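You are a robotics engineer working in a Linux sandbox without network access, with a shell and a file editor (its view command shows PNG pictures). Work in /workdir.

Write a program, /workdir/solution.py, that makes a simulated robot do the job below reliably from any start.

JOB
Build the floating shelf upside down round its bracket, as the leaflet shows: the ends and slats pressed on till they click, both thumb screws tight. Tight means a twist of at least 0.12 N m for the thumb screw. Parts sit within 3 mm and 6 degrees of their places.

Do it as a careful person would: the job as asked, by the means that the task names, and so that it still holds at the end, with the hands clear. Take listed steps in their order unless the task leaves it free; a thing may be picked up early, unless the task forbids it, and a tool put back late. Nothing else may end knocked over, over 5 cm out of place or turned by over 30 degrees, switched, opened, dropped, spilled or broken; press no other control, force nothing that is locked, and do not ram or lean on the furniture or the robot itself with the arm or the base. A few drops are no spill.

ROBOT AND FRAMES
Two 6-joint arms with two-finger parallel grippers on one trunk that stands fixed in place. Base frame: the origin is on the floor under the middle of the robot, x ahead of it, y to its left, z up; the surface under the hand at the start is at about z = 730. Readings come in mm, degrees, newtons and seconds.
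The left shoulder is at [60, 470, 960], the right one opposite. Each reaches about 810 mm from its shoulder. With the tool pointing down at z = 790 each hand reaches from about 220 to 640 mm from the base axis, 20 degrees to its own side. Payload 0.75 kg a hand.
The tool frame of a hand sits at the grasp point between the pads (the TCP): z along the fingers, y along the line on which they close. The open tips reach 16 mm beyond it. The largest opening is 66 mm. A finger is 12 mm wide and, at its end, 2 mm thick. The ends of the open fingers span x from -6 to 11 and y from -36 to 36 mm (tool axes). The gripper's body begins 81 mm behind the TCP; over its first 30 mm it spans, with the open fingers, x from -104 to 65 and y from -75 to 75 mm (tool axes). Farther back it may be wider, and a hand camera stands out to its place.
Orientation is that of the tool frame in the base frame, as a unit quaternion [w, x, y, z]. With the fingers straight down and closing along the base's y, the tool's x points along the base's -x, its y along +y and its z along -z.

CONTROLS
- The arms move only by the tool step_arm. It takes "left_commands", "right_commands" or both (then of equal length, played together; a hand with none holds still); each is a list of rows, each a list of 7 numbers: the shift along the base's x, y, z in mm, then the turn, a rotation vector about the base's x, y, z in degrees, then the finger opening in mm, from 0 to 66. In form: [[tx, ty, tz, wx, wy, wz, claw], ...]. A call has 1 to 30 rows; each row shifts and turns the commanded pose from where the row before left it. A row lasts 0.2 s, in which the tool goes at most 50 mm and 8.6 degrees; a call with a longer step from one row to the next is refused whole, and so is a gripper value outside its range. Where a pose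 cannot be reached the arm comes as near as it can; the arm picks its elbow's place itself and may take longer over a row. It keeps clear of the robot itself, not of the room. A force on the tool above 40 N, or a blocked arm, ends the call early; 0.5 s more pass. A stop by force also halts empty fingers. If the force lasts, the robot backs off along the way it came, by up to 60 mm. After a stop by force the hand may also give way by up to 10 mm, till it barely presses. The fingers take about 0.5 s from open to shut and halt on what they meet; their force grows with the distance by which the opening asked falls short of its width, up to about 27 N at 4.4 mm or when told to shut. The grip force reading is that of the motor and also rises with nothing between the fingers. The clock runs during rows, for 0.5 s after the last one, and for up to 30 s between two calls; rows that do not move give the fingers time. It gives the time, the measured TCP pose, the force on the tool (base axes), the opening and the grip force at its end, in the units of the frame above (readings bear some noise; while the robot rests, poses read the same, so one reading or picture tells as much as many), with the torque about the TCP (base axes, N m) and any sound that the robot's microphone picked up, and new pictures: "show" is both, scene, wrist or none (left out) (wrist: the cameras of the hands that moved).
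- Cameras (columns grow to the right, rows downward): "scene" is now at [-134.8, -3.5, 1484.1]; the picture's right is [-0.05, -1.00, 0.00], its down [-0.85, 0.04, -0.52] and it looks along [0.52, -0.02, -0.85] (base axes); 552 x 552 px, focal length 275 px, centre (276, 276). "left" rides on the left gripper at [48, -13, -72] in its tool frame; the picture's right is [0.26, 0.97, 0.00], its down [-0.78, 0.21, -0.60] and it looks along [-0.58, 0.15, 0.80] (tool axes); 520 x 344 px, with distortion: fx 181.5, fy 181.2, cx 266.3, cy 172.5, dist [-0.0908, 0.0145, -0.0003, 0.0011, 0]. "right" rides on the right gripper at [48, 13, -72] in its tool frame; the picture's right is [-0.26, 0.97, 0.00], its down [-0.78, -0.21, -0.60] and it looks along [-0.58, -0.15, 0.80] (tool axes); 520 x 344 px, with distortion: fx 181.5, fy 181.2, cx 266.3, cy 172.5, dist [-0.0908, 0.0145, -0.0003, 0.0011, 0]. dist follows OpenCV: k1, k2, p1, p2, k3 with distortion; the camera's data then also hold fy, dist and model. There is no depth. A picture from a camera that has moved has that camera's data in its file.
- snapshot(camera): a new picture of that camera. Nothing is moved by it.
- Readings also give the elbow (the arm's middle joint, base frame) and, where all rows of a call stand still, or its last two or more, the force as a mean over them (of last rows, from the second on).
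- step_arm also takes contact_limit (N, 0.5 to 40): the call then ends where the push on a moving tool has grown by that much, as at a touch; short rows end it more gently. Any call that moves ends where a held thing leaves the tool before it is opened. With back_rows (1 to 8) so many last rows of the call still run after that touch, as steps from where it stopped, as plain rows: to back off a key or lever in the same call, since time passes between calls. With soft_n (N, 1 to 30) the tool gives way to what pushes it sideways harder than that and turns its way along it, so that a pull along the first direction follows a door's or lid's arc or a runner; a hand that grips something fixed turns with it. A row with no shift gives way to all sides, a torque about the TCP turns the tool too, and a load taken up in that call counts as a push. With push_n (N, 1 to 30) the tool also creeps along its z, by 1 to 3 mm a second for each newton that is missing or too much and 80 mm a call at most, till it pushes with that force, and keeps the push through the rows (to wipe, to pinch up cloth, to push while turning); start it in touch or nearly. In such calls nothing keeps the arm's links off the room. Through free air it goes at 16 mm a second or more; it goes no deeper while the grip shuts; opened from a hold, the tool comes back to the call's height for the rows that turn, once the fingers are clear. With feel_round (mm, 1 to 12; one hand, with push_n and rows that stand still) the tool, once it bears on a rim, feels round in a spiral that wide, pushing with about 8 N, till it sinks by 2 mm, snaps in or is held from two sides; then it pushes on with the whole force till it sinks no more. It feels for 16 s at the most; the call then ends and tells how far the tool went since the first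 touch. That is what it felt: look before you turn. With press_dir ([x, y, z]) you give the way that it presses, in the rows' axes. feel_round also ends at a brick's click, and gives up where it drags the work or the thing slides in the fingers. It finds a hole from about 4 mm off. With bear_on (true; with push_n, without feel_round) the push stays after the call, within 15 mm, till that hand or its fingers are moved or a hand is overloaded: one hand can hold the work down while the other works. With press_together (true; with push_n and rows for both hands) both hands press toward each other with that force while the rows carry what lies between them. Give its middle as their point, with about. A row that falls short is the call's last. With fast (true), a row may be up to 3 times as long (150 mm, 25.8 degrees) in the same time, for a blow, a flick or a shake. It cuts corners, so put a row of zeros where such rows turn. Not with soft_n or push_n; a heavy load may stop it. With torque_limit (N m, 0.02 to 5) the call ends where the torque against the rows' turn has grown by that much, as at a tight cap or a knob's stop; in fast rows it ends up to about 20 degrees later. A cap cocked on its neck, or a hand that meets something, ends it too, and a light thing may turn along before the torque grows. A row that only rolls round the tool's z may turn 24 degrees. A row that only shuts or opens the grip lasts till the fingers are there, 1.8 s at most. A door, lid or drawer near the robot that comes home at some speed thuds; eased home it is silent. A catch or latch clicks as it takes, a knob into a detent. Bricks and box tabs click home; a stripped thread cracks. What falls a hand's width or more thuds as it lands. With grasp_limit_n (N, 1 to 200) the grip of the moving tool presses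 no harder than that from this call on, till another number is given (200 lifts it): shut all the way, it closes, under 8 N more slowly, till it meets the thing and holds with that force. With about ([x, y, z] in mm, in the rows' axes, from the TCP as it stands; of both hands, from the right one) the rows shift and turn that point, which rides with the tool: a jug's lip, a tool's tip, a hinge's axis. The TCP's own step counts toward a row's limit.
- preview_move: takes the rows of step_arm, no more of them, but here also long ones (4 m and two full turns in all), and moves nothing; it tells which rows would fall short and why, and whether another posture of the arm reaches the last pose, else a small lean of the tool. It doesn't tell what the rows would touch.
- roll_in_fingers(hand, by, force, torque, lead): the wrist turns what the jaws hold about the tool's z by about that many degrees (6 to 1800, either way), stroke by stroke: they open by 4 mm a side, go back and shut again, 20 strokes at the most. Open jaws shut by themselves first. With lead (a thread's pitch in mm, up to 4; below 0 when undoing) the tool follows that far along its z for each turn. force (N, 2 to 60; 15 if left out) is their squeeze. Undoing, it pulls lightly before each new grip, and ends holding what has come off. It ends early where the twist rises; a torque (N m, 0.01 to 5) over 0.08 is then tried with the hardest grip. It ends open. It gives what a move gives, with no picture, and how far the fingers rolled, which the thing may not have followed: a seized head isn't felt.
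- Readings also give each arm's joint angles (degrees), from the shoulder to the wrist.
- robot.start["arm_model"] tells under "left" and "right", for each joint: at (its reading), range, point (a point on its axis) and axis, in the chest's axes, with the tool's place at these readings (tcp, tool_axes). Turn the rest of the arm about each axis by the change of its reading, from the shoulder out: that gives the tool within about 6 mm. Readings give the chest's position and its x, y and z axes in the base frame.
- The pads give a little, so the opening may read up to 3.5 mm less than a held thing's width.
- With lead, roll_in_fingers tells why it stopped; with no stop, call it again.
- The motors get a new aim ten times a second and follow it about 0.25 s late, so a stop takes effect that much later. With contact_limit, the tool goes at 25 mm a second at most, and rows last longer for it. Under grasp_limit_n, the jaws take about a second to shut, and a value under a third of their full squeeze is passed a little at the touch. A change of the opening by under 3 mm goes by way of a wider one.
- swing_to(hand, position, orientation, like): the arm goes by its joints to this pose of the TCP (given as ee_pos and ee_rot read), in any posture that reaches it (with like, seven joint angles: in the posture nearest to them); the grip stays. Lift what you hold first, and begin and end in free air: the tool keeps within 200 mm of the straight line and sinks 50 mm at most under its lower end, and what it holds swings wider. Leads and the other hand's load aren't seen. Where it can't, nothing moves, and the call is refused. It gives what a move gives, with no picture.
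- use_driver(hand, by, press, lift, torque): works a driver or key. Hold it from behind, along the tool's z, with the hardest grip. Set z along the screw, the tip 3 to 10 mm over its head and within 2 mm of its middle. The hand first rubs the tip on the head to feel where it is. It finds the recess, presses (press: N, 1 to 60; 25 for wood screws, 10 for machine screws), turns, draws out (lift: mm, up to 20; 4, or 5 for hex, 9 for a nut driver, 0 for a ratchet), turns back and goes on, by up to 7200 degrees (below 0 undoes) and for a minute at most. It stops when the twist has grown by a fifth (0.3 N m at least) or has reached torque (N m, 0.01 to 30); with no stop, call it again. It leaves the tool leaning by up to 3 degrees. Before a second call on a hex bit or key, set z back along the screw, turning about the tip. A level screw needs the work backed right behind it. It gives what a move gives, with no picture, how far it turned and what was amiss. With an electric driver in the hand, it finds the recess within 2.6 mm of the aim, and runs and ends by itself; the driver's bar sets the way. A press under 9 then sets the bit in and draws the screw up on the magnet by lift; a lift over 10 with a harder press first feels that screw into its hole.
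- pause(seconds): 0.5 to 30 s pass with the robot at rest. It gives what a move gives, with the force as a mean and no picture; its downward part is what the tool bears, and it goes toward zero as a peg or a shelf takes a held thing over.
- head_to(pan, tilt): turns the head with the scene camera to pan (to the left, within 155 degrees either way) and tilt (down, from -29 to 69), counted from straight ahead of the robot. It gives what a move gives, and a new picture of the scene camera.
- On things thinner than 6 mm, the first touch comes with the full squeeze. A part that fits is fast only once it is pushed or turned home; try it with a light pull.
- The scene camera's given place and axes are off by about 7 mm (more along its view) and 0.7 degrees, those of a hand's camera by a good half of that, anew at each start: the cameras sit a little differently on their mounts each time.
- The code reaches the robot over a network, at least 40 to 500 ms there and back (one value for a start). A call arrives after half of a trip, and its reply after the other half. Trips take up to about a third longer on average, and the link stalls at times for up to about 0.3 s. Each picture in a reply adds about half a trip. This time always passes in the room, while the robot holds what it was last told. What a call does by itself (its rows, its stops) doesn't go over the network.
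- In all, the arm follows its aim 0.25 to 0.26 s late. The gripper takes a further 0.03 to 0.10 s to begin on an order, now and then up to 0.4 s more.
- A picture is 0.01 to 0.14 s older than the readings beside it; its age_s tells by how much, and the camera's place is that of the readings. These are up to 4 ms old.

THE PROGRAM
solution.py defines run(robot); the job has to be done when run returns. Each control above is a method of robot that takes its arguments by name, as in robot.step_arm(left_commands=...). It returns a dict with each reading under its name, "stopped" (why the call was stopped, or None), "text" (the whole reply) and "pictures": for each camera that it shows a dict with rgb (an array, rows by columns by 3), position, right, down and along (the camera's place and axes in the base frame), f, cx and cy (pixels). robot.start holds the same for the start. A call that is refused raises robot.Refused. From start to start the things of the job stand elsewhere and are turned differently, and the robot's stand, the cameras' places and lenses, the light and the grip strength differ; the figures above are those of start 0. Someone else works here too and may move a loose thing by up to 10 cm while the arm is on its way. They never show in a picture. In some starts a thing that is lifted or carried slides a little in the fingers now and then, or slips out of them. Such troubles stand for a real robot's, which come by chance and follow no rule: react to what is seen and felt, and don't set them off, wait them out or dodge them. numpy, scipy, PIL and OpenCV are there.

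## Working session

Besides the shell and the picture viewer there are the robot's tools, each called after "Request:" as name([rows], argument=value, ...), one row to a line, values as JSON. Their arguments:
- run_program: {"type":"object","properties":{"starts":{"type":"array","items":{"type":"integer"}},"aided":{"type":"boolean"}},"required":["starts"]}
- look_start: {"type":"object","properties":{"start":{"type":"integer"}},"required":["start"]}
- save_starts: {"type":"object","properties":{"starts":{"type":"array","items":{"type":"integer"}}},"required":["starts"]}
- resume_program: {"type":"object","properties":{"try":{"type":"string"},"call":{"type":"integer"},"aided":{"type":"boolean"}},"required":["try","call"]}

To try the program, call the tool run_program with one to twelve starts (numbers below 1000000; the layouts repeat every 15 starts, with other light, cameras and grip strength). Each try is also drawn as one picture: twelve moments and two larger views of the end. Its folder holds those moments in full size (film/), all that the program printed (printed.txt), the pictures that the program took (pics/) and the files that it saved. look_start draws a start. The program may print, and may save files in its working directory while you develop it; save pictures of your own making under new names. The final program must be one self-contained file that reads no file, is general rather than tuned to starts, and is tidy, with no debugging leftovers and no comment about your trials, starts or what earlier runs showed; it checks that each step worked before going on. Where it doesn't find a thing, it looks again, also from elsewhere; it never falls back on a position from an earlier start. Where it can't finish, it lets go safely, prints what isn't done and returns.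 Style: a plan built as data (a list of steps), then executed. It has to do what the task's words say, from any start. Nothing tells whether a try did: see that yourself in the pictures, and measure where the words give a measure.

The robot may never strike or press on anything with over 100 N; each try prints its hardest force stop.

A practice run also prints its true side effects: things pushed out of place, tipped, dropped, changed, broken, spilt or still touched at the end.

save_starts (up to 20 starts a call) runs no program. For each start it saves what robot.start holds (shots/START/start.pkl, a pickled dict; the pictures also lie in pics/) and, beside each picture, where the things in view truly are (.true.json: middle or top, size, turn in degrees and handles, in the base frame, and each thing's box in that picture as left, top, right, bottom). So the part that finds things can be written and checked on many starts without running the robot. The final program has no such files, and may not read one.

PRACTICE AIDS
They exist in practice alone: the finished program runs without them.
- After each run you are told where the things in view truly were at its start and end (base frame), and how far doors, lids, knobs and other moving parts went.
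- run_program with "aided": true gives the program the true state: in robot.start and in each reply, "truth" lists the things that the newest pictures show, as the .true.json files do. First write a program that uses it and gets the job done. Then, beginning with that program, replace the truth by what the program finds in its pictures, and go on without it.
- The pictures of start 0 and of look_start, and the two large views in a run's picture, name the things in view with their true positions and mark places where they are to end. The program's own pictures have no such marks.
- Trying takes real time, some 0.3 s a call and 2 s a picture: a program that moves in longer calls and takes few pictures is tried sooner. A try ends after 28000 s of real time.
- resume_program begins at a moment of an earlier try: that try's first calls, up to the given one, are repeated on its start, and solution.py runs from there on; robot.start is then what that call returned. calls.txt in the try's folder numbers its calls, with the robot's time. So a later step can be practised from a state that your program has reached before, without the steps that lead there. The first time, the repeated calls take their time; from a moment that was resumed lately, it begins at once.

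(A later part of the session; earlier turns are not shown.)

```bash
cd /workdir && cat src/h_planning.py
```

```text
# ---------------------------------------------------------------- grasps, reach and room

LEAFLET_X = 262.0
TRUNK = Shape([(-300, 183, -900, 900, 762, 832)] + [(-100, 175, y - 100, y + 100, 832, 1000) for y in (-470, 470)])


def finger_points():
    """Points on a finger's skin, in the finger's own axes."""
    points = []
    for back in (0, 2, 4, 7, 10, 14, 19, 25, 32, 40, 49, 59):
        for share in np.linspace(0, 1, 4 + back // 10):
            x = -1.5 - 0.36 * back + share * (10 + 0.56 * back)
            outer = 2 + (0.22 + 0.22 * share) * back
            points += [(x, 16.3 - back, out) for out in np.linspace(0.08 * back, outer, 2 + back // 14)]
    return np.array(points)


def box_points(box, spacing):
    ticks = [np.linspace(low, high, int((high - low) / spacing) + 2) for low, high in zip(box[::2], box[1::2])]
    points = np.array(list(itertools.product(*ticks)))
    return points[(np.isclose(points, box[::2]) | np.isclose(points, box[1::2])).any(1)]


FINGER_POINTS = finger_points()
HAND_BOXES = [(-104, 62, -25, 25, -136, -100), (-20, 18, -75, 75, -115, -73), (18, 66, -30, 30, -100, -62)]
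HAND_POINTS = np.concatenate([box_points(box, 14) for box in HAND_BOXES])
HAND_SHAPE = Shape([(-104, 65, -75, 75, -125, -81), (30, 68, -34, 34, -81, -62)])
HAND_ZONE = Shape([np.add(box, (-12, 12) * 3) for box in (*HAND_BOXES, (-20, 20, -35, 35, -75, 16))])
IN_THE_AIR = np.array([pose(matrix, (380, 0, 950)) for matrix in Rotation.random(2500, random_state=0).as_matrix()])
STAND_OFF, CAMERA = 130.0, (48, 0, -72)
BRUSHING = 20.0


def hand_points(opening):
    return np.concatenate([carry(finger_pose(side, opening), FINGER_POINTS) for side in (-1, 1)] + [HAND_POINTS])


OPEN_HAND = hand_points(FULL_OPENING)


class Grasp:
    """A pose of the tool in a part's axes, the width that it holds, and how unwelcome it is."""

    def __init__(self, place, width, cost, droop=0.0, within=2.0, steady=True):
        self.pose, self.width, self.cost, self.droop, self.within, self.steady = place, width, cost, droop, within, steady


def grasps(closing, width, spots, approach, angles, **traits):
    """Grasps at some spots (x, y, z, cost), coming from a fan of directions round the closing axis."""
    result = []
    for (*spot, cost), angle, side in itertools.product(spots, angles, (1, -1)):
        along = rotation_of(closing * angle) @ approach
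        axes = np.stack([np.cross(closing * side, along), closing * side, along], 1)
        result.append(Grasp(pose(axes, spot) @ inverse(PINCH), width, cost + (angle / 30) ** 2, **traits))
    return result


def flat_grasps(shape, closing, width, spots, angles):
    """Grasps at some spots (x, z, cost) of a part that lies on either side."""
    return [grasp for side in (1, -1) for grasp in grasps(
        closing, width, [(x, side * (deep - shape.high[1]), z, cost + deep / 4) for x, z, cost in spots for deep in (8, 10)],
        -side * Y, angles)]


def knob_grasps(closing):
    """Grasps of a screw's knob. Those cost more in which the knob hides the shank from the hand's camera."""
    result = grasps(closing, 22.4, [(0, 0, 27.5, 0), (0, 0, 30, 1), (0, 0, 24.5, 2)], -Z, fan(15, 28, 38, 48))
    for grasp in result:
        aside = np.degrees(np.arccos(unit(carry(grasp.pose, CAMERA))[2]))
        grasp.cost += np.interp(aside, (24, 33), (2.5, 0))
    return result


def fan(*angles):
    return [0, *(side * angle for angle in angles for side in (-1, 1))]


FAN, FLAT_FAN = fan(10, 18, 25, 30, 35), fan(12, 24, 34)
GRASPS = {
    RIB: grasps(Y, 12, [(x, 0, z, z > 25) for x in (-19, 19) for z in (22, 28)] + [(-36, 0, 24, 3), (36, 0, 24, 3)], -Z, FAN)
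    + flat_grasps(RIB, Z, 37, [(x, 18.5, abs(x) / 40) for x in (-26, -14, 14, 26)], FLAT_FAN)
    + flat_grasps(RIB, X, 41.5, [(x, z, 1) for x in (-27.25, 27.25) for z in (32, 35)], FLAT_FAN),
    END: grasps(Y, 14, [(x, 0, z, z > 20) for x in (-22, 22) for z in (18, 24)] + [(-42, 0, 20, 3), (42, 0, 20, 3)], -Z, FAN)
    + flat_grasps(END, Z, 32, [(x, 16, 0) for x in (-14, 14)], FLAT_FAN),
    SPAR: grasps(Y, 12, [(x, 0, z, abs(x) / 30 + (z > 20)) for x in (-85, -30, 30, 85) for z in (18, 24)], -Z, FAN)
    + flat_grasps(SPAR, Z, 32, [(x, 16, abs(x) / 40) for x in (-85, -30, 30, 85)], FLAT_FAN)
    + flat_grasps(SPAR, X, 46.8, [(x, z, 3) for x in (-30, 30) for z in (3, 7)], FLAT_FAN),
    BRACKET: grasps(X, 4, [(-48, y, 17, abs(y) / 15) for y in (-20, 20)], -Z, FAN, droop=0.6),
    SLAT: grasps(Y, 55, [(x, 0, 8.5, abs(x) / 20) for x in (-30, 0, 30)], -Z, FAN[:5], droop=0.3, within=1.2)
    + grasps(Y, 55, [(x, 0, 7.5, abs(x) / 10) for x in (-90, -60, 60, 90)], -Z, FAN[:5], droop=0.3, within=1.2, steady=False)
    + flat_grasps(SLAT, Z, 6, [(x, 3, 0) for x in (-60, 60)], FLAT_FAN),
    SCREW: [grasp for closing in ring(0, 0, 0, 1, 24)[:12]
            for grasp in knob_grasps(closing) + grasps(closing, 5, [(0, 0, 9, 0)], Z, fan(18, 33, 48, 68, 90))],
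    PANEL: grasps(X, 8, [(56, y, 36, abs(y) / 100) for y in range(-150, 151, 50)], -Z, FAN)
    + grasps(Y, 47.3, [(x, y, z, 2) for x in (-36, 0) for y in (-30, 30) for z in (12.5, 13.8)], -Z, FAN),
}
GRASPS[DRILLED] = GRASPS[SLAT]


def alike(shape, place):
    """The poses in which a shape looks the same as in this one."""
    return [place @ turn(Z, angle) for angle in range(0, 360, {SCREW: 30, BRACKET: 360}.get(shape, 180))]


def strain(arm, tool):
    """How near a pose, or each of a stack, is to the limits of an arm: infinite beyond them."""
    joints = arm.joints_for(tool)
    cost = (np.maximum(75 - joints[..., 2], 0) / 22) ** 2 + (np.maximum(40 - joints[..., 4], 0) / 15) ** 2
    return np.where(((joints > EASY_LOW) & (joints < EASY_HIGH)).all(-1), cost, np.inf)


def room(bench, points, *apart):
    """How far some points stay from the table, the robot, the leaflet and the things on the bench."""
    result = min(points[:, 2].min() - TABLE_Z, TRUNK.clearance(carry(inverse(bench.trunk), points)).min())
    if bench.board.found:
        result = min(result, LEAFLET_X - carry(inverse(bench.board.pose), points)[:, 0].max())
    points = points[points[:, 2] < TABLE_Z + 130]
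    for body in bench.bodies if len(points) else ():
        if body not in apart and not isinstance(getattr(body, "on", None), Arm):
            result = min(result, body.shape.clearance(carry(inverse(body.pose), points)).min())
    return result


def off_trunk(bench, tool):
    """How far a hand that comes down to a pose stays from the robot, which takes its fingers to be open."""
    points = carry(inverse(bench.trunk) @ tool, OPEN_HAND)
    return min(TRUNK.clearance(points + height * (Z - 0.1 * X)).min() for height in (0, 30, 65))


def opening_for(bench, tool, width, body, *apart):
    """The opening that leaves the most room between the fingers, a body and all else, and that room."""
    choices = []
    for opening in np.unique(np.minimum(width + np.array([5, 8, 11, 15]), FULL_OPENING)):
        points = carry(tool, hand_points(opening))
        own = body.shape.clearance(carry(inverse(body.pose), points)).min()
        choices.append((opening, min(room(bench, points, *apart), own) if own > 0.3 else -9))
    return max(choices, key=lambda choice: np.ceil(2 * choice[1]) + choice[0] / 100)


class Stop:
    """A pose at which a part is to be taken or left, and what each grasp costs each arm there."""

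    def __init__(self, bench, part, place, seat=False, lift=0.0):
        self.bench, self.part, self.place, self.lift, self.rooms = bench, part, place, lift, {}
        self.apart = [part]
        self.tools = place @ np.array([grasp.pose for grasp in GRASPS[part.shape]])
        self.costs = np.array([strain(arm, self.tools) * (1 if seat else 0.5) for arm in bench.arms])
        self.costs += [BRUSHING * (seat and not grasp.steady) for grasp in GRASPS[part.shape]]
        self.costs[:, tilt(self.tools) < 127] = np.inf
        for leg in bench.failed_legs:
            if leg.start.part.shape is part.shape:
                unlike = norm((self.tools - place @ leg.grasp.pose)[:, :3, :3].reshape(-1, 9))
                self.costs[bench.arms.index(leg.arm)] += 0.5 * np.exp(-(unlike / 0.4) ** 2)

    def extra(self, _, index):
        """What a grasp costs besides, for lack of room. As a last resort a finger may brush something."""
        if index not in self.rooms:
            width = GRASPS[self.part.shape][index].width
            tool = moved(self.tools[index], Z * self.lift)
            body = Body(self.part.shape, [Link(moved(self.place, Z * self.lift))])
            clear = off_trunk(self.bench, tool)
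            shut = room(self.bench, carry(tool, hand_points(width)), *self.apart)
            free = min(clear, shut, opening_for(self.bench, tool, width, body, *self.apart)[1]) if clear > 0.3 else -9
            self.rooms[index] = np.inf if free < -2.5 else 2 / free if free > 0.3 else BRUSHING + 4 * (0.3 - free)
        return self.rooms[index]

    def brushes(self, grasp):
        return self.extra(None, GRASPS[self.part.shape].index(grasp)) >= BRUSHING


def hands_apart(still, width, moving, opening):
    """How far a hand that comes to a pose along its fingers stays from one that holds still."""
    points = np.concatenate([carry(inverse(still) @ moving @ shift(z=-back), hand_points(opening)) for back in (0, 25)])
    fingers = min(FINGER.clearance(carry(inverse(finger_pose(side, width)), points)).min() for side in (-1, 1))
    return min(fingers, HAND_SHAPE.clearance(points).min() - 18)


class Passing:
    """Stands for a stop at which one hand takes a part that it then passes to the other, turned over."""

    def __init__(self, stop):
        self.stop, self.bench, self.part, self.place, self.ways = stop, stop.bench, stop.part, stop.place, {}
        self.givers = [list(itertools.islice(ranked(stop, side), 12)) for side in (1, 0)]
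        self.costs = np.array([np.full(len(stop.tools), givers[0][0] + 4 if givers else np.inf) for givers in self.givers])

    def extra(self, side, index):
        if (side, index) not in self.ways:
            taker, taken, best = self.bench.arms[side], GRASPS[self.part.shape][index], (np.inf,)
            for cost, given in self.givers[side]:
                cost -= self.givers[side][0][0]
                if cost < best[0] and given.pose[:3, 2] @ taken.pose[:3, 2] < 0.1:
                    apart = min(hands_apart(a.pose, a.width, b.pose, b.width + 16) for a, b in ((given, taken), (taken, given)))
                    if apart > 4 and cost + 12 / apart < best[0]:
                        awkward, place = meeting_place((taker.other, given), (taker, taken))
                        best = min(best, (cost + 12 / apart + awkward, given, place), key=lambda way: way[0])
            self.ways[side, index] = best
        return self.ways[side, index][0]


def meeting_place(*holds):
    """The cost and the pose of a part in the air where both arms hold it most easily, each from its side."""
    middle = np.mean([(grasp.pose @ PINCH)[:3, 3] for _, grasp in holds], 0)
    places, costs = IN_THE_AIR @ shift(*-middle), 0
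    for arm, grasp in holds:
        tools = places @ grasp.pose
        costs = costs + 0.5 * strain(arm, tools) + 0.1 * strain(arm, tools @ shift(z=-STAND_OFF))
        costs = costs + 2 * (1 + tools[:, 1, 2] * SIDES[arm.hand]) + (abs(arm.joints_for(tools)[:, 3]) / 120) ** 4
    best = np.nan_to_num(costs, nan=np.inf, posinf=np.inf).argmin()
    return np.nan_to_num(costs[best], nan=np.inf, posinf=np.inf), places[best]


def ranked(stop, side):
    """The grasps that an arm can use at a stop, each with its cost, roughly the best first."""
    choices = GRASPS[stop.part.shape]
    costs = stop.costs[side] + [grasp.cost for grasp in choices]
    usable = [k for k in np.argsort(costs)[:np.isfinite(costs).sum()] if np.isfinite(stop.extra(side, k))]
    return sorted(((costs[k] + stop.extra(side, k), choices[k]) for k in usable), key=lambda choice: choice[0])


Leg = collections.namedtuple("Leg", "cost arm grasp start goal", defaults=(None,) * 4)


def cheapest(legs):
    return min(legs, key=lambda leg: leg.cost, default=Leg(np.inf))


def best_leg(start, goal, limit=np.inf):
    """The best arm and grasp with which to carry a part from one stop to another."""
    choices = GRASPS[start.part.shape]
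    costs, best = start.costs + goal.costs + [grasp.cost for grasp in choices], Leg(np.inf)
    for side, index in zip(*np.unravel_index(np.argsort(costs, None), costs.shape)):
        cost = costs[side, index]
        if cost >= min(best.cost, limit):
            break
        for stop in (start, goal):
            cost += stop.extra(side, index) if cost < min(best.cost, limit) else 0
        if cost < min(best.cost, limit):
            best = Leg(cost, start.bench.arms[side], choices[index], start, goal)
    return best


Hole = collections.namedtuple("Hole", "base place depth")


def holes(bench):
    """The holes of the block and the bushes of the seated slat in which no screw stands."""
    slats = [part for part in bench.parts if part.shape is DRILLED and part.fast]
    every = [Hole(bench.panel, slat.link.value @ shift(x, 0, 6), THREAD_START) for slat in slats for x in ARMS]
    every += [Hole(bench.block, shift(*at), BLOCK_DEPTH) for at in BLOCK_HOLES]
    screws = [part for part in bench.parts if part.shape is SCREW and not isinstance(part.on, Arm)]
    return [hole for hole in every if all(norm((standing_in(hole) - part.pose)[:2, 3]) > 18 for part in screws)]


def standing_in(hole):
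    return hole.base.pose @ hole.place @ shift(z=-hole.depth)


def hole_near(bench, point):
    return next((hole for hole in holes(bench) if norm(standing_in(hole)[:2, 3] - point[:2]) < 10), None)


def resting_places(bench, part):
    """Upright poses in which a part may be left: a screw in a hole, and the bracket on its rail."""
    board = bench.board.pose
    if part.shape is SCREW:
        return np.array([place for hole in holes(bench) for place in alike(SCREW, standing_in(hole))]).reshape(-1, 4, 4)
    if part.shape is BRACKET:
        return board @ np.array([shift(x, y) for x in (-104, -98) for y in range(-45, 46, 9)])
    headings = np.array([turn(Z, angle) for angle in range(0, 360, 15)])
    places = np.array([shift(x, y) for x in range(-160, 161, 16) for y in range(-384, 385, 16)])[:, None] @ headings
    reach = abs(places[..., :2, :2] @ part.shape.corners[:, :2].T + places[..., :2, 3:]).max(-1)
    return board @ places[(reach < (172, 397)).all(-1)]


def free_spots(bench, part, keep_out):
    """Poses in which a part may be left with room round it, each with a cost for being tight."""
    places, upright = resting_places(bench, part), part.shape not in (SCREW, BRACKET)
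    places = places[bench.random.permutation(len(places))[:8000]]
    rim = box_points((*np.c_[part.shape.low, part.shape.high][:2].ravel(), 4, 16), 14) if upright else part.shape.points[::3]
    points = places[:, None, :3, 3] + rim @ places[:, :3, :3].transpose(0, 2, 1)
    obstacles = [other for other in bench.parts if other is not part and (part.shape is not SCREW or other in bench.loose())]
    obstacles += keep_out + [Body(Shape(RAILS), bench.board.chain), bench.block] * upright
    free = np.full(len(places), 60.0)
    for body in obstacles:
        free = np.minimum(free, body.shape.clearance(carry(inverse(body.pose), points.reshape(-1, 3))).reshape(-1, len(rim)).min(1))
    return [(25 / left, place) for left, place in zip(free, places) if left > (7 if upright else 1.5)]


def best_detour(start, keep_out, onward=()):
    """The best leg to a free spot. Its cost includes that of going on from there to one of some stops."""
    bench, part, options = start.bench, start.part, []
    own = np.array([grasp.cost for grasp in GRASPS[part.shape]])
    for cost, place in free_spots(bench, part, keep_out)[:1200]:
        stop, cost = Stop(bench, part, place), cost + norm(place[:3, 3] - start.place[:3, 3]) / 300
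        later = min(((stop.costs + goal.costs + own).min() for goal in onward), default=0)
        options.append((cost + later + (start.costs + stop.costs + own).min(), cost, stop))
    best = Leg(np.inf)
    for tried, (least, cost, stop) in enumerate(sorted(options, key=lambda option: option[0])):
        if least >= best.cost - 0.5 or (tried > 50 and best.arm) or tried > 400:
            break
        leg = best_leg(start, stop, best.cost - cost)
        if leg.arm:
            cost += leg.cost
            cost += cheapest(best_leg(stop, goal, best.cost - cost) for goal in onward).cost if onward else 0
            best = cheapest([best, leg._replace(cost=cost)])
    return best


def travel(bench, arm, target, within=4.0):
    """Takes an arm through free air to a pose, in the lowest arc that clears everything."""
    goal = arm.joints_for(target)
    if np.isnan(goal).any():
        raise Trouble(f"the {arm.hand} arm does not reach")
    points = hand_points(max(arm.width, arm.opening))[::3]
    if arm.held:
        points = np.r_[points, carry(arm.held.link.value, arm.held.shape.points[::4])]
    least = min(room(bench, carry(arm.pose, points)) - 2, room(bench, carry(target, points)) - 2, 18)
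    shares = np.linspace(0, 1, 61)[:, None]
    for rise in (0, 3, 6, 10, 15, 22):
        along = ((shares - 0.12) / 0.76).clip(0, 1) if rise else shares
        arc = np.minimum(np.minimum(shares, 1 - shares) / 0.12, 1)
        path = arm.joints + (goal - arm.joints) * along - arc * (0, rise, 0, 0, -rise, 0)
        tools = [arm.true_pose(joints) for joints in path]
        if room(bench, np.concatenate([carry(tool, points) for tool in tools[2:-2:2]])) > least:
            break
    steps = np.array([gap(a, b) for a, b in zip(tools, tools[1:])])
    way = np.r_[0, np.cumsum(np.maximum(norm(steps[:, :3]) / (30 if arm.held else 42), norm(steps[:, 3:]) / 8))]
    count = int(way[-1] + 2)
    ticks = np.interp(np.arange(1, count + 1), [0, 1, count - 1, count], [0, 0.5, count - 1.5, count - 1])
    rows = np.array([np.interp(ticks * way[-1] / (count - 1), way, column) for column in path.T]).T
    arm.follow(list(rows), rest=1)
    arm.go(target, within)


def park(bench, arm):
    place = shift(270, 500 * SIDES[arm.hand], 960) @ DOWN
    if arm.miss(place) > 60:
        travel(bench, arm, place, 30)
```

```bash
cd /workdir && cat src/i1_finding.py
```

```text
# ---------------------------------------------------------------- finding things anywhere on the bench

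BINS, NEAREST_X, OTHER_KIT_Y = 12, 212.0, -462.0
SCREW_LEANS = [UPRIGHT, HEADLONG] + [turn(Z, way) @ turn(Y, lean) for lean in (20, 42, 66, 94, 120)
                                     for way in range(0, 360, 45)]
SURVEYED = (-250, 260, -440, 470, 0, 0)
DIRECTIONS = np.float32(IN_THE_AIR[:300, :3, 2])
KNOB, BRASS = np.array([0, 0, 25.5]), np.float32([-0.8, 1.8, -1])
SHADES = {RIB: (0.85, 9), SPAR: (0.85, 9), END: (0, 0.65), SLAT: (0, 0.8), DRILLED: (0, 0.8)}


def resting(shape, face, level=0.0):
    """The pose of a shape that rests on a face, with its middle over the origin."""
    points = carry(face, shape.corners)
    low, high = points.min(0), points.max(0)
    return shift(*-(low + high)[:2] / 2, level - low[2]) @ face


def upright_enough(shape, places):
    """The flat and wide parts are not taken to lie on their backs."""
    return tilt(places) < (181 if shape in (RIB, SPAR, END) else 105)


def evenly(owners, count):
    """Picks some of the points on a shape's edges, a long edge counting for little more than a short one."""
    worth = np.cumsum(1 / (1 + np.bincount(owners)[owners] * EDGE_STEP / (2 * EDGE_WORTH)))
    return np.searchsorted(worth, (np.arange(count) + 0.5) * worth[-1] / count)


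@functools.cache
def probes(shape):
    """Points on a shape's edges, the steps along those edges, and which are seen from each direction."""
    chosen = evenly(shape.owners, 80)
    seen = [~shape.hides(3000 * way, shape.points[chosen]) for way in DIRECTIONS]
    return np.float32(shape.points[chosen]), np.float32(shape.steps[chosen]), np.array(seen)


def top_marks(shape, place, count=56):
    """Points on a shape's upper level edges, and the headings of those edges."""
    points, steps = carry(place, shape.points), shape.steps @ place[:3, :3].T
    eye = carry(inverse(place), place[:3, 3] + (1, 2, 5000))
    keep = (abs(steps[:, 2]) < 0.3) & ~shape.hides(eye, carry(inverse(place), points + Z), 0.5)
    chosen = np.flatnonzero(keep)[evenly(shape.owners[keep], count)]
    return points[chosen], np.degrees(np.arctan2(steps[chosen, 1], steps[chosen, 0]))


def stray_edges(view):
    """Which pixels are free of the fingers, and the edges in them that no known body accounts for."""
    free = np.ones(view.rgb.shape[:2], np.uint8)
    for finger in view.fingers:
        for hull in FINGER.hulls:
            outline_pixels = cv2.convexHull(view.pixels(carry(finger.pose, hull)).clip(-2000, 2000).astype(np.int32))
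            cv2.fillConvexPoly(free, outline_pixels, 0)
    free = cv2.erode(free, np.ones((7, 7), np.uint8))
    along_x, along_y, scale = view.slopes
    slopes = np.stack([along_x, along_y], -1) * scale[..., None, None]
    edges = cv2.Canny(*np.int16(1000 * np.moveaxis(slopes, -1, 0)), 12, 24, L2gradient=True) * free
    for marks in gather([view], None, 1, 3):
        for pixel in marks.pixels.round().astype(int):
            cv2.circle(edges, tuple(pixel), 2, 0, -1)
    rows, columns = np.nonzero(edges)
    slopes, pixels = slopes[rows, columns], np.c_[columns, rows]
    normals = unit(slopes[np.arange(len(slopes)), norm(slopes).argmax(1)])
    contrast = (slopes ** 2).sum((1, 2))
    return free, view.rays(pixels), view.rays(pixels + normals[:, ::-1] * (-1, 1)), contrast / (contrast + 0.045 ** 2)


def edge_cells(here, near, strength, size):
    """A grid that holds, for each heading, the edges that run from some places toward places near them."""
    cells, found = here.round().astype(int), np.zeros((*size, BINS), np.float32)
    inside = ((cells >= 0) & (cells < size)).all(1)
    headings = np.arctan2(*(near - here).T[::-1])[inside] / np.pi * BINS
    for rounded in (np.floor, np.ceil):
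        np.maximum.at(found, (*cells[inside].T, rounded(headings).astype(int) % BINS), strength[inside])
    return cv2.dilate(found, np.ones((3, 3), np.uint8))


def against_clutter(cells):
    """By how many percent the edges of a grid stand out from those round them, with the heading first."""
    percent = 100 * cv2.GaussianBlur(cells, (0, 0), 0.7) - 70 * cv2.blur(cells, (15, 15))
    return np.ascontiguousarray(np.moveaxis(percent.round(), 2, 0), np.int8)


class Traces:
    """The stray edges of a view, on a picture without distortion."""

    SIZE, LENS = np.array([700, 460]), np.array([[180, 0, 350], [0, 180, 230], [0, 0, 1.0]])

    def __init__(self, view, rays, beside, strength):
        self.eye, self.lens = view.pose[:3, 3], self.LENS @ view.pose[:3, :3].T
        here, near = ((r @ self.lens.T)[:, :2] / (r @ self.lens[2])[:, None] for r in (rays, beside))
        self.field = against_clutter(edge_cells(here, near, strength, self.SIZE))
        self.field[:, [0, -1]] = self.field[:, :, [0, -1]] = 0
        canvas = np.zeros(self.SIZE[::-1], np.uint8)
        canvas[tuple(here[strength > 0.15].round().clip(0, self.SIZE - 1).astype(int).T[::-1])] = 1
        ends = cv2.HoughLinesP(canvas, 1, np.radians(0.5), 15, minLineLength=20, maxLineGap=5)
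        ends = np.zeros((0, 2, 2)) if ends is None else ends.reshape(-1, 2, 2)
        self.segments = np.dstack([ends, np.ones((len(ends), 2))]) @ np.linalg.inv(self.lens).T

    def score(self, points, steps):
        """How strongly an edge runs along each step, at each point."""
        (x, y, z), (dx, dy, dz) = (np.moveaxis(np.float32(a) @ np.float32(self.lens.T), -1, 0)
                                   for a in (points - np.float32(self.eye), steps))
        x, y = x / np.maximum(z, 1), y / np.maximum(z, 1)
        ways = (np.arctan2(dy - y * dz, dx - x * dz) * (BINS / np.pi) + (BINS + 0.5)).astype(np.int32) % BINS
        x, y = ((a + 0.5).clip(0, size - 1).astype(np.int32) for a, size in zip((x, y), self.SIZE))
        return self.field[ways, x, y] * np.float32(0.01)


class Chart:
    """What some views show, laid out on level planes over an area (x0, x1, y0, y1)."""

    def __init__(self, views, area, step):
        self.views, self.step, self.layers = views, step, {}
        self.grid = np.stack(np.meshgrid(np.arange(*area[:2], step), np.arange(*area[2:], step), indexing="ij"), -1)
        self.edges = [stray_edges(view) for view in views]

    def lay_out(self, view, image, z):
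        points = carry(inverse(view.pose), np.dstack([self.grid, np.full(self.grid.shape[:2], z)]))
        pixels = np.where(points[..., 2:] > 0.3 * norm(points)[..., None], view.project(points), -9)
        return cv2.remap(image.astype(np.float32), pixels.astype(np.float32), None, cv2.INTER_LINEAR)

    def worth(self, z):
        """How much each view counts at each place: nothing behind the fingers, and little far away."""
        result = [self.lay_out(view, free, z) / (1 + (norm(self.grid - view.pose[:2, 3]) / (view.pose[2, 3] - z)) ** 4)
                  for view, (free, *_) in zip(self.views, self.edges)]
        return result / (sum(result) + 0.3 * np.max(result, 0) + 0.05)

    def weights(self):
        return self.worth(BOARD_Z + 20)

    def layer(self, z):
        """For each heading, how well the views agree that an edge runs at this height."""
        z = 3 * round(z / 3)
        if z not in self.layers:
            total = np.zeros((*self.grid.shape[:2], BINS), np.float32)
            for view, weight, (_, rays, beside, strength) in zip(self.views, self.weights, self.edges):
                eye = view.pose[:3, 3]
                here, near = [eye[:2] + r[:, :2] * (z - eye[2]) / np.minimum(r[:, 2:], -0.01) for r in (rays, beside)]
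                here, near = (here - self.grid[0, 0]) / self.step, (near - self.grid[0, 0]) / self.step
                total += edge_cells(here, near, strength, total.shape[:2]) * weight[..., None]
            self.layers[z] = against_clutter(total)
        return self.layers[z]

    def peaks(self, scores, count):
        tops = (scores == cv2.dilate(scores, np.ones((7, 7), np.uint8))) & (scores > 0)
        return [tuple(cell) for cell in np.argwhere(tops)[np.argsort(-scores[tops])[:count]]]

    def matches(self, shape, place, angles, allowed, count):
        """The best scores and poses for a shape that is turned about the vertical and shifted."""
        points, headings = top_marks(shape, place)
        layers, size = [self.layer(z) for z in points[:, 2]], np.array(allowed.shape)
        best, turned = np.zeros(size, np.int16), np.zeros(size)
        first, last = np.argwhere(allowed).min(0), np.argwhere(allowed).max(0) + 1
        for angle in angles:
            total = np.zeros(size, np.int16)
            offsets = (carry(turn(Z, angle), points)[:, :2] / self.step).round().astype(int)
            lows, highs = np.maximum(-offsets, first), np.minimum(size - offsets, last)
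            ways = ((headings + angle) / 180 * BINS).round().astype(int) % BINS
            for layer, way, (i, j), (a, b), (c, d) in zip(layers, ways, offsets.tolist(), lows.tolist(), highs.tolist()):
                if c > a and d > b:
                    total[a:c, b:d] += layer[way, a + i:c + i, b + j:d + j]
            turned[total > best] = angle
            np.maximum(best, total, out=best)
        best = np.float32(best * allowed / (100 * len(points)))
        return [(best[cell], shift(*self.grid[cell]) @ turn(Z, turned[cell]) @ place) for cell in self.peaks(best, count)]

    def traces(self):
        return [Traces(view, *edges[1:]) for view, edges in zip(self.views, self.edges)]

    def traces_near(self, point):
        return sorted(self.traces, key=lambda traces: norm(traces.eye - point))[:4]

    def lines(self):
        """The ends of the straight stray edges on which the views agree best, at any slope."""
        heights, shares, found = np.arange(TABLE_Z + 3, TABLE_Z + 110, 3), np.linspace(0, 1, 12)[:, None], []
        for own in self.traces:
            for rays in own.segments[(own.segments[..., 2] < -0.2 * norm(own.segments)).all(1)]:
                first, last = (own.eye + ray * ((heights - own.eye[2]) / ray[2])[:, None] for ray in rays)
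                spans, middle = (last - first[:, None]).reshape(-1, 1, 3), (first[8] + last[8]) / 2
                if (middle[:2] > self.grid[0, 0]).all() and (middle[:2] < self.grid[-1, -1]).all():
                    points = np.repeat(first, len(last), 0)[:, None] + spans * shares
                    scores = sum(other.score(points, spans).mean(1) for other in self.traces_near(middle) if other is not own)
                    scores *= abs(unit(spans[:, 0])[:, 2]) < 0.8
                    best = scores.argmax()
                    found.append((scores[best] * min(norm(spans[best, 0]), 90) ** 0.5, points[best, [0, -1]]))
        lines = []
        for _, ends in sorted(found, key=lambda line: -line[0]):
            if len(lines) < 80 and all(norm(np.cross(ends - a, unit(b - a))).max() > 4 for a, b in lines):
                lines.append(ends)
        return lines

    def rate(self, shape, places):
        """How well the stray edges bear out a shape in each of a stack of poses."""
        (points, steps, seen), axes = probes(shape), np.float32(places).transpose(0, 2, 1)
        points, steps, scores = points @ axes[:, :3, :3] + axes[:, None, 3, :3], steps @ axes[:, :3, :3], []
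        for traces in self.traces_near(points[0].mean(0)):
            ways = np.einsum("nij,nj->ni", axes[:, :3, :3], np.float32(traces.eye) - axes[:, 3, :3])
            shown = seen[(ways @ DIRECTIONS.T).argmax(1)]
            scores.append((traces.score(points, steps) * shown).sum(1) / (shown.sum(1) + 4))
        return (np.mean(scores, 0) - 0.3 * np.std(scores, 0)) * (points[..., 2].min(1) > TABLE_Z - 4)

    def tumbled(self, shape, lines, count):
        """The best scores and poses, at any tilt, for a shape that has a long edge along one of some lines."""
        random, found, axis = np.random.default_rng(0), [], np.eye(3)[np.argmax(shape.high - shape.low)]
        spots = shape.points[(norm(shape.edges[:, 1] - shape.edges[:, 0])[shape.owners] > 30) & (abs(shape.steps @ axis) > 1)]
        jolts = np.r_[np.where(axis, 4, 1.2), np.where(axis, 3, 200 / np.ptp(shape.corners @ axis))]
        for first, last in lines:
            senses = Rotation.concatenate([Rotation.align_vectors(way, axis)[0] for way in (last - first, first - last)])
            turns = senses[np.arange(10000) % 2] * Rotation.from_rotvec(np.outer(random.uniform(0, 2 * np.pi, 10000), axis))
            places = poses(turns, (first + last) / 2 - turns.apply(random.choice(spots, len(turns))))
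            for size in (1.5, 1.5, 1, 1, 0.5):
                places = places[np.argsort(-self.rate(shape, places) * upright_enough(shape, places))[:30]]
                steps = random.normal(size=(900, 6)) * jolts * size
                places = np.r_[places, np.repeat(places, 30, 0) @ poses(Rotation.from_rotvec(steps[:, 3:], True), steps[:, :3])]
            found.append((self.rate(shape, places[:1])[0], places[0]))
        return sorted(found, key=lambda match: -match[0])[:count]

    def brass(self, count):
        """The best scores and places for a brass knob."""
        heights, found = np.arange(TABLE_Z + 6, TABLE_Z + 92, 6), []
        tints = [np.log(cv2.GaussianBlur(view.rgb.astype(np.float32), (0, 0), 1) + 8) @ BRASS for view in self.views]
        for z in heights:
            total = 0
            for view, tint, weight in zip(self.views, tints, self.worth(z)):
                tint = cv2.GaussianBlur(self.lay_out(view, tint, z), (0, 0), 4 / self.step)
                spots = cv2.morphologyEx(tint, cv2.MORPH_TOPHAT, np.ones((int(34 / self.step) | 1,) * 2, np.uint8))
                round_it = np.zeros((int(44 / self.step) | 1,) * 2, np.uint8)
                cv2.circle(round_it, (len(round_it) // 2,) * 2, len(round_it) // 2, 1)
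                total = total + weight * np.minimum(spots, tint - cv2.dilate(tint, round_it)).clip(0, 0.3)
            found.append(total)
        best, level = np.max(found, 0).astype(np.float32), np.argmax(found, 0)
        best[level == len(heights) - 1] = 0
        return [(best[cell], np.r_[self.grid[cell], heights[level[cell]]]) for cell in self.peaks(best, count)]


def floor_under(bench, spots):
    """The height of the table, the board or the panel under each of some spots."""
    result = np.full(spots.shape[:-1], TABLE_Z)
    for body, top in ((bench.board, 0), (bench.panel, 10)):
        local = carry(inverse(body.pose), np.concatenate([spots, result[..., None]], -1))
        result[(abs(local[..., :2]) < body.shape.high[:2]).all(-1) & body.found] = BOARD_Z + top
    return result


def overlap(part, others):
    """The share of a part's outline that lies well inside other things. A screw may stand in a hole."""
    points = carry(part.pose, part.shape.points[part.shape.points[:, 2] > (20 if part.shape is SCREW else -1)])
    inside = [other.shape.clearance(carry(inverse(other.pose), points)) < -2.5 for other in others]
    near = [other.shape not in (BOARD, PANEL, BRACKET) and norm(other.middle - part.middle) < 12 for other in others]
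    return max(np.any([points[:, 2] < TABLE_Z - 4, *inside], 0).mean(), any(near))


def nearest_views(views, part, count=5):
    points = carry(part.pose, part.shape.points[::9]) * (1, 1, 0) + (part.middle[2] + 22) * Z
    seeing = [view for view in views if view.sees(points, border=12).mean() > 0.3]
    return sorted(seeing, key=lambda view: norm(view.pose[:3, 3] - part.middle))[:count]


def try_out(views, part, spread):
    """Fits a part that the views do not yet hold, and tells how well they bear it out."""
    views = [copy.copy(view) for view in views]
    for view in views:
        view.bodies = [*view.bodies, part]
    Fit(views, [part], {part.link: part.level_spread(*spread)}).seek(rounds=4, tries=400).refine()
    share, count = agreement(views, part)
    return share * count / (count + 8)


def wrong_shade(views, part):
    """By how much a part's upper side, against the whole picture, is too light or too dark for its kind."""
    top = max((carry(part.pose, hull) for hull in part.shape.hulls), key=lambda hull: np.ptp(hull, axis=0).max())
    points, ratios = (top + 2 * top.mean(0)) / 3, []
    for view in views:
        columns, rows = view.pixels(points).round().clip(0, view.size - 1).astype(int).T
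        ratios.append(np.median(view.rgb[rows, columns].mean(1)) / np.percentile(view.rgb.mean(2), 70))
    return abs(np.median(ratios) - np.clip(np.median(ratios), *SHADES.get(part.shape, (0, 9))))


def assembly(bench):
    """The shape of the panel with all that is seated on it."""
    placed = [(PANEL, np.eye(4))] + [(part.shape, part.link.value) for part in bench.kit if part.seat is not None]
    return Shape(lines=[edge for shape, place in placed for edge in carry(place, shape.edges)],
                 hulls=[carry(place, hull) for shape, place in placed for hull in shape.hulls])


def resting_guesses(bench, chart, kind):
    """Fitted poses in which a missing part may rest on a face, as parts, each with its score."""
    shape = assembly(bench) if kind is bench.panel else kind.shape
    count, floor, matches = len(bench.missing(kind.name)), floor_under(bench, chart.grid), []
    for face, level in RESTS[kind.shape]:
        allowed = (abs(floor - level) < (13 if level > BOARD_Z + 10 else 1)) & (chart.grid[..., 0] > NEAREST_X)
        if allowed.any():
            whole_turn = face is FLAT or kind.shape in (BRACKET, PANEL)
            angles = range(0, 360 if whole_turn else 180, 2 if np.ptp(shape.corners) > 200 else 4)
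            matches += chart.matches(shape, resting(shape, face, level), angles, allowed, count + 2)
    matches.sort(key=lambda match: -match[0])
    for match, place in matches[:2 * count + 2] + [(0.3, part.pose) for part in bench.missing(kind.name) if part.seen_before]:
        part = Part(kind.name, shape, place)
        if views := nearest_views(chart.views, part):
            at_rest, place, height = try_out(views, part, (2, 2)), part.pose, part.middle[2]
            free = try_out(views, part, (1, 1, 2.5, 3))
            if kind is bench.panel or free < at_rest + 0.1 or abs(part.middle[2] - height) < 2.5:
                part.put(place)
            score = (at_rest + free) / 2 + match - 0.4 - wrong_shade(views, part)
            NOTE('rest', kind.name, match, at_rest, free, score, part.middle, tilt(part.pose))
            yield score, part


def tumbled_guesses(bench, chart, kind):
    """Fitted poses at any tilt for a missing part, also with its outline the other way up."""
    shape, middle = kind.shape, (kind.shape.low + kind.shape.high) / 2
    lines = [ends for ends in chart.lines if (abs(carry(inverse(bench.board.pose), ends.mean(0)) + 25 * X) < (210, 430, 99)).all()]
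    for _, place in chart.tumbled(shape, lines[:20], len(bench.missing(kind.name)) + 2):
        for face in (UPRIGHT, HEADLONG):
            part = Part(kind.name, shape, place @ shift(*middle) @ face @ shift(*-middle))
            if upright_enough(shape, part.pose) and (views := nearest_views(chart.views, part)):
                try_out(views, part, (3, 1.5, 3, 2))
                score = try_out(views, part, (1, 1, 1, 1)) + 0.5 * chart.rate(shape, part.pose[None])[0] - 0.22
                NOTE('tumb', kind.name, _, score, part.middle, tilt(part.pose))
                yield score - wrong_shade(views, part) - 0.04 * (tilt(part.pose) > 120), part


def guesses(bench, chart, kind):
    """Where a missing part may be. One that was lost, or sought in vain before, may have tumbled."""
    found = list(resting_guesses(bench, chart, kind))
    if kind is not bench.panel and (kind.seen_before or bench.searches):
        found += tumbled_guesses(bench, chart, kind)
    return [(score + 0.1 * (kind.shape is DRILLED), part) for score, part in found]


def enough(bench):
    """The score at which a part counts as found. It is lower after searches in vain."""
    return max(0.5 - 0.04 * bench.searches, 0.38)


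def chart_of(bench, views, area):
    """A chart of what the views show besides the things that are known."""
    for view in views:
        view.bodies = [body for body in bench.bodies if not isinstance(body.on, Arm)] + view.fingers
    return Chart(views, area, 2.5)


def find_parts(bench, views, area):
    """Takes up the missing parts that the views show well, and gives names and places that are in doubt."""
    doubts = []
    for shapes in ((PANEL,), (BRACKET, DRILLED, SLAT, SPAR), (END, RIB)):
        kinds = {part.name: part for part in bench.missing() if part.shape in shapes}
        chart = chart_of(bench, views, area.clip(*surveyed_area(bench).reshape(2, 2).T.repeat(2, 1))) if kinds else None
        found = [guess for kind in kinds.values() for guess in guesses(bench, chart, kind)]
        for score, guess in sorted(found, key=lambda guess: -guess[0]):
            if bench.missing(guess.name) and overlap(guess, bench.bodies) < 0.1:
                if score > enough(bench) - 0.17 * (guess.name == "panel"):
                    bench.missing(guess.name)[0].put(guess.pose)
                    say('found', guess.name, score, guess.middle, tilt(guess.pose))
                elif score > 0.25:
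                    doubts.append((guess.name, guess.middle))
    if bench.missing("thumb screw"):
        doubts += [("thumb screw", knob) for knob in knobs(bench, chart_of(bench, views, area))[:6]]
    return doubts


def knobs(bench, chart):
    """The places of brass things that are neither a known screw nor a bush, the likeliest first."""
    known = [carry(part.pose, KNOB) for part in bench.parts if part.shape is SCREW]
    known += [carry(part.pose, (x, 0, 6)) for part in bench.parts if part.shape is DRILLED and not part.fast for x in ARMS]
    return [knob for tint, knob in chart.brass(12) if carry(inverse(bench.board.pose), knob)[1] > OTHER_KIT_Y
            and tint > 0.05 and all(norm((knob - place)[:2]) > 16 for place in known)]


def misplaced(bench, screw):
    """How much speaks against a pose of a screw, whose shank goes only into a bush or the block."""
    shank = carry(screw.pose, np.outer(range(5, 20), Z))
    depths = [body.shape.clearance(carry(inverse(body.pose), shank)) for body in bench.bodies if body is not bench.block]
    pierces = np.min([shank[:, 2] - TABLE_Z, *depths]) < -1.5 and not hole_near(bench, shank[0])
    return overlap(screw, bench.bodies) + 0.25 * pierces


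def screw_guesses(bench, views, knob):
    """Fitted poses for a screw with its knob at a place, as parts, each with its score.

    It is likeliest to stand in a hole, and else to stand upright. A bush is of brass too, but lies lower.
    """
    trials = [Part("thumb screw", SCREW, shift(*knob) @ lean @ shift(*-KNOB)) for lean in [UPRIGHT, *SCREW_LEANS]]
    upright, hole = trials.pop(0), hole_near(bench, knob)
    if hole:
        sunk = Part("thumb screw", SCREW)
        sunk.put(standing_in(hole), hole.base)
        yield try_out(views, sunk, (1.5, 0, 2.5 if hole.base is bench.panel else 1)) + 0.1, sunk
        if hole.base is bench.panel and knob[2] < standing_in(hole)[2, 3] + hole.depth + 6:
            return
    yield try_out(views, upright, (2.5, 0, 6)) + 0.05 - misplaced(bench, upright), upright
    trials = [trial for trial in trials if carry(trial.pose, SCREW.corners)[:, 2].min() > TABLE_Z - 8]
    trials.sort(key=lambda trial: -try_out(views, trial, (2, 8, 5, 8)) + misplaced(bench, trial))
    for trial in trials[:4]:
        yield try_out(views, trial, (1, 4, 1.5, 4)) - misplaced(bench, trial), trial


def find_screw(bench, views, point):
    """Takes up a screw that some close views show near a point."""
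    for knob in knobs(bench, chart_of(bench, views, around(point, 60)))[:1]:
        found = list(screw_guesses(bench, views, knob))
        say('screw', knob, [(round(float(score), 2), int(tilt(trial.pose)), trial.on and trial.on.name) for score, trial in found])
        score, guess = max(found, key=lambda guess: guess[0])
        if score > max(enough(bench), 0.47):
            bench.missing("thumb screw")[0].put(guess.pose, guess.on)


def surveyed_area(bench):
    points = carry(bench.board.pose, corners(SURVEYED))
    return np.c_[points.min(0), points.max(0)][:2].ravel()


def around(point, reach):
    return np.add.outer(point[:2], (-reach, reach)).ravel()
```

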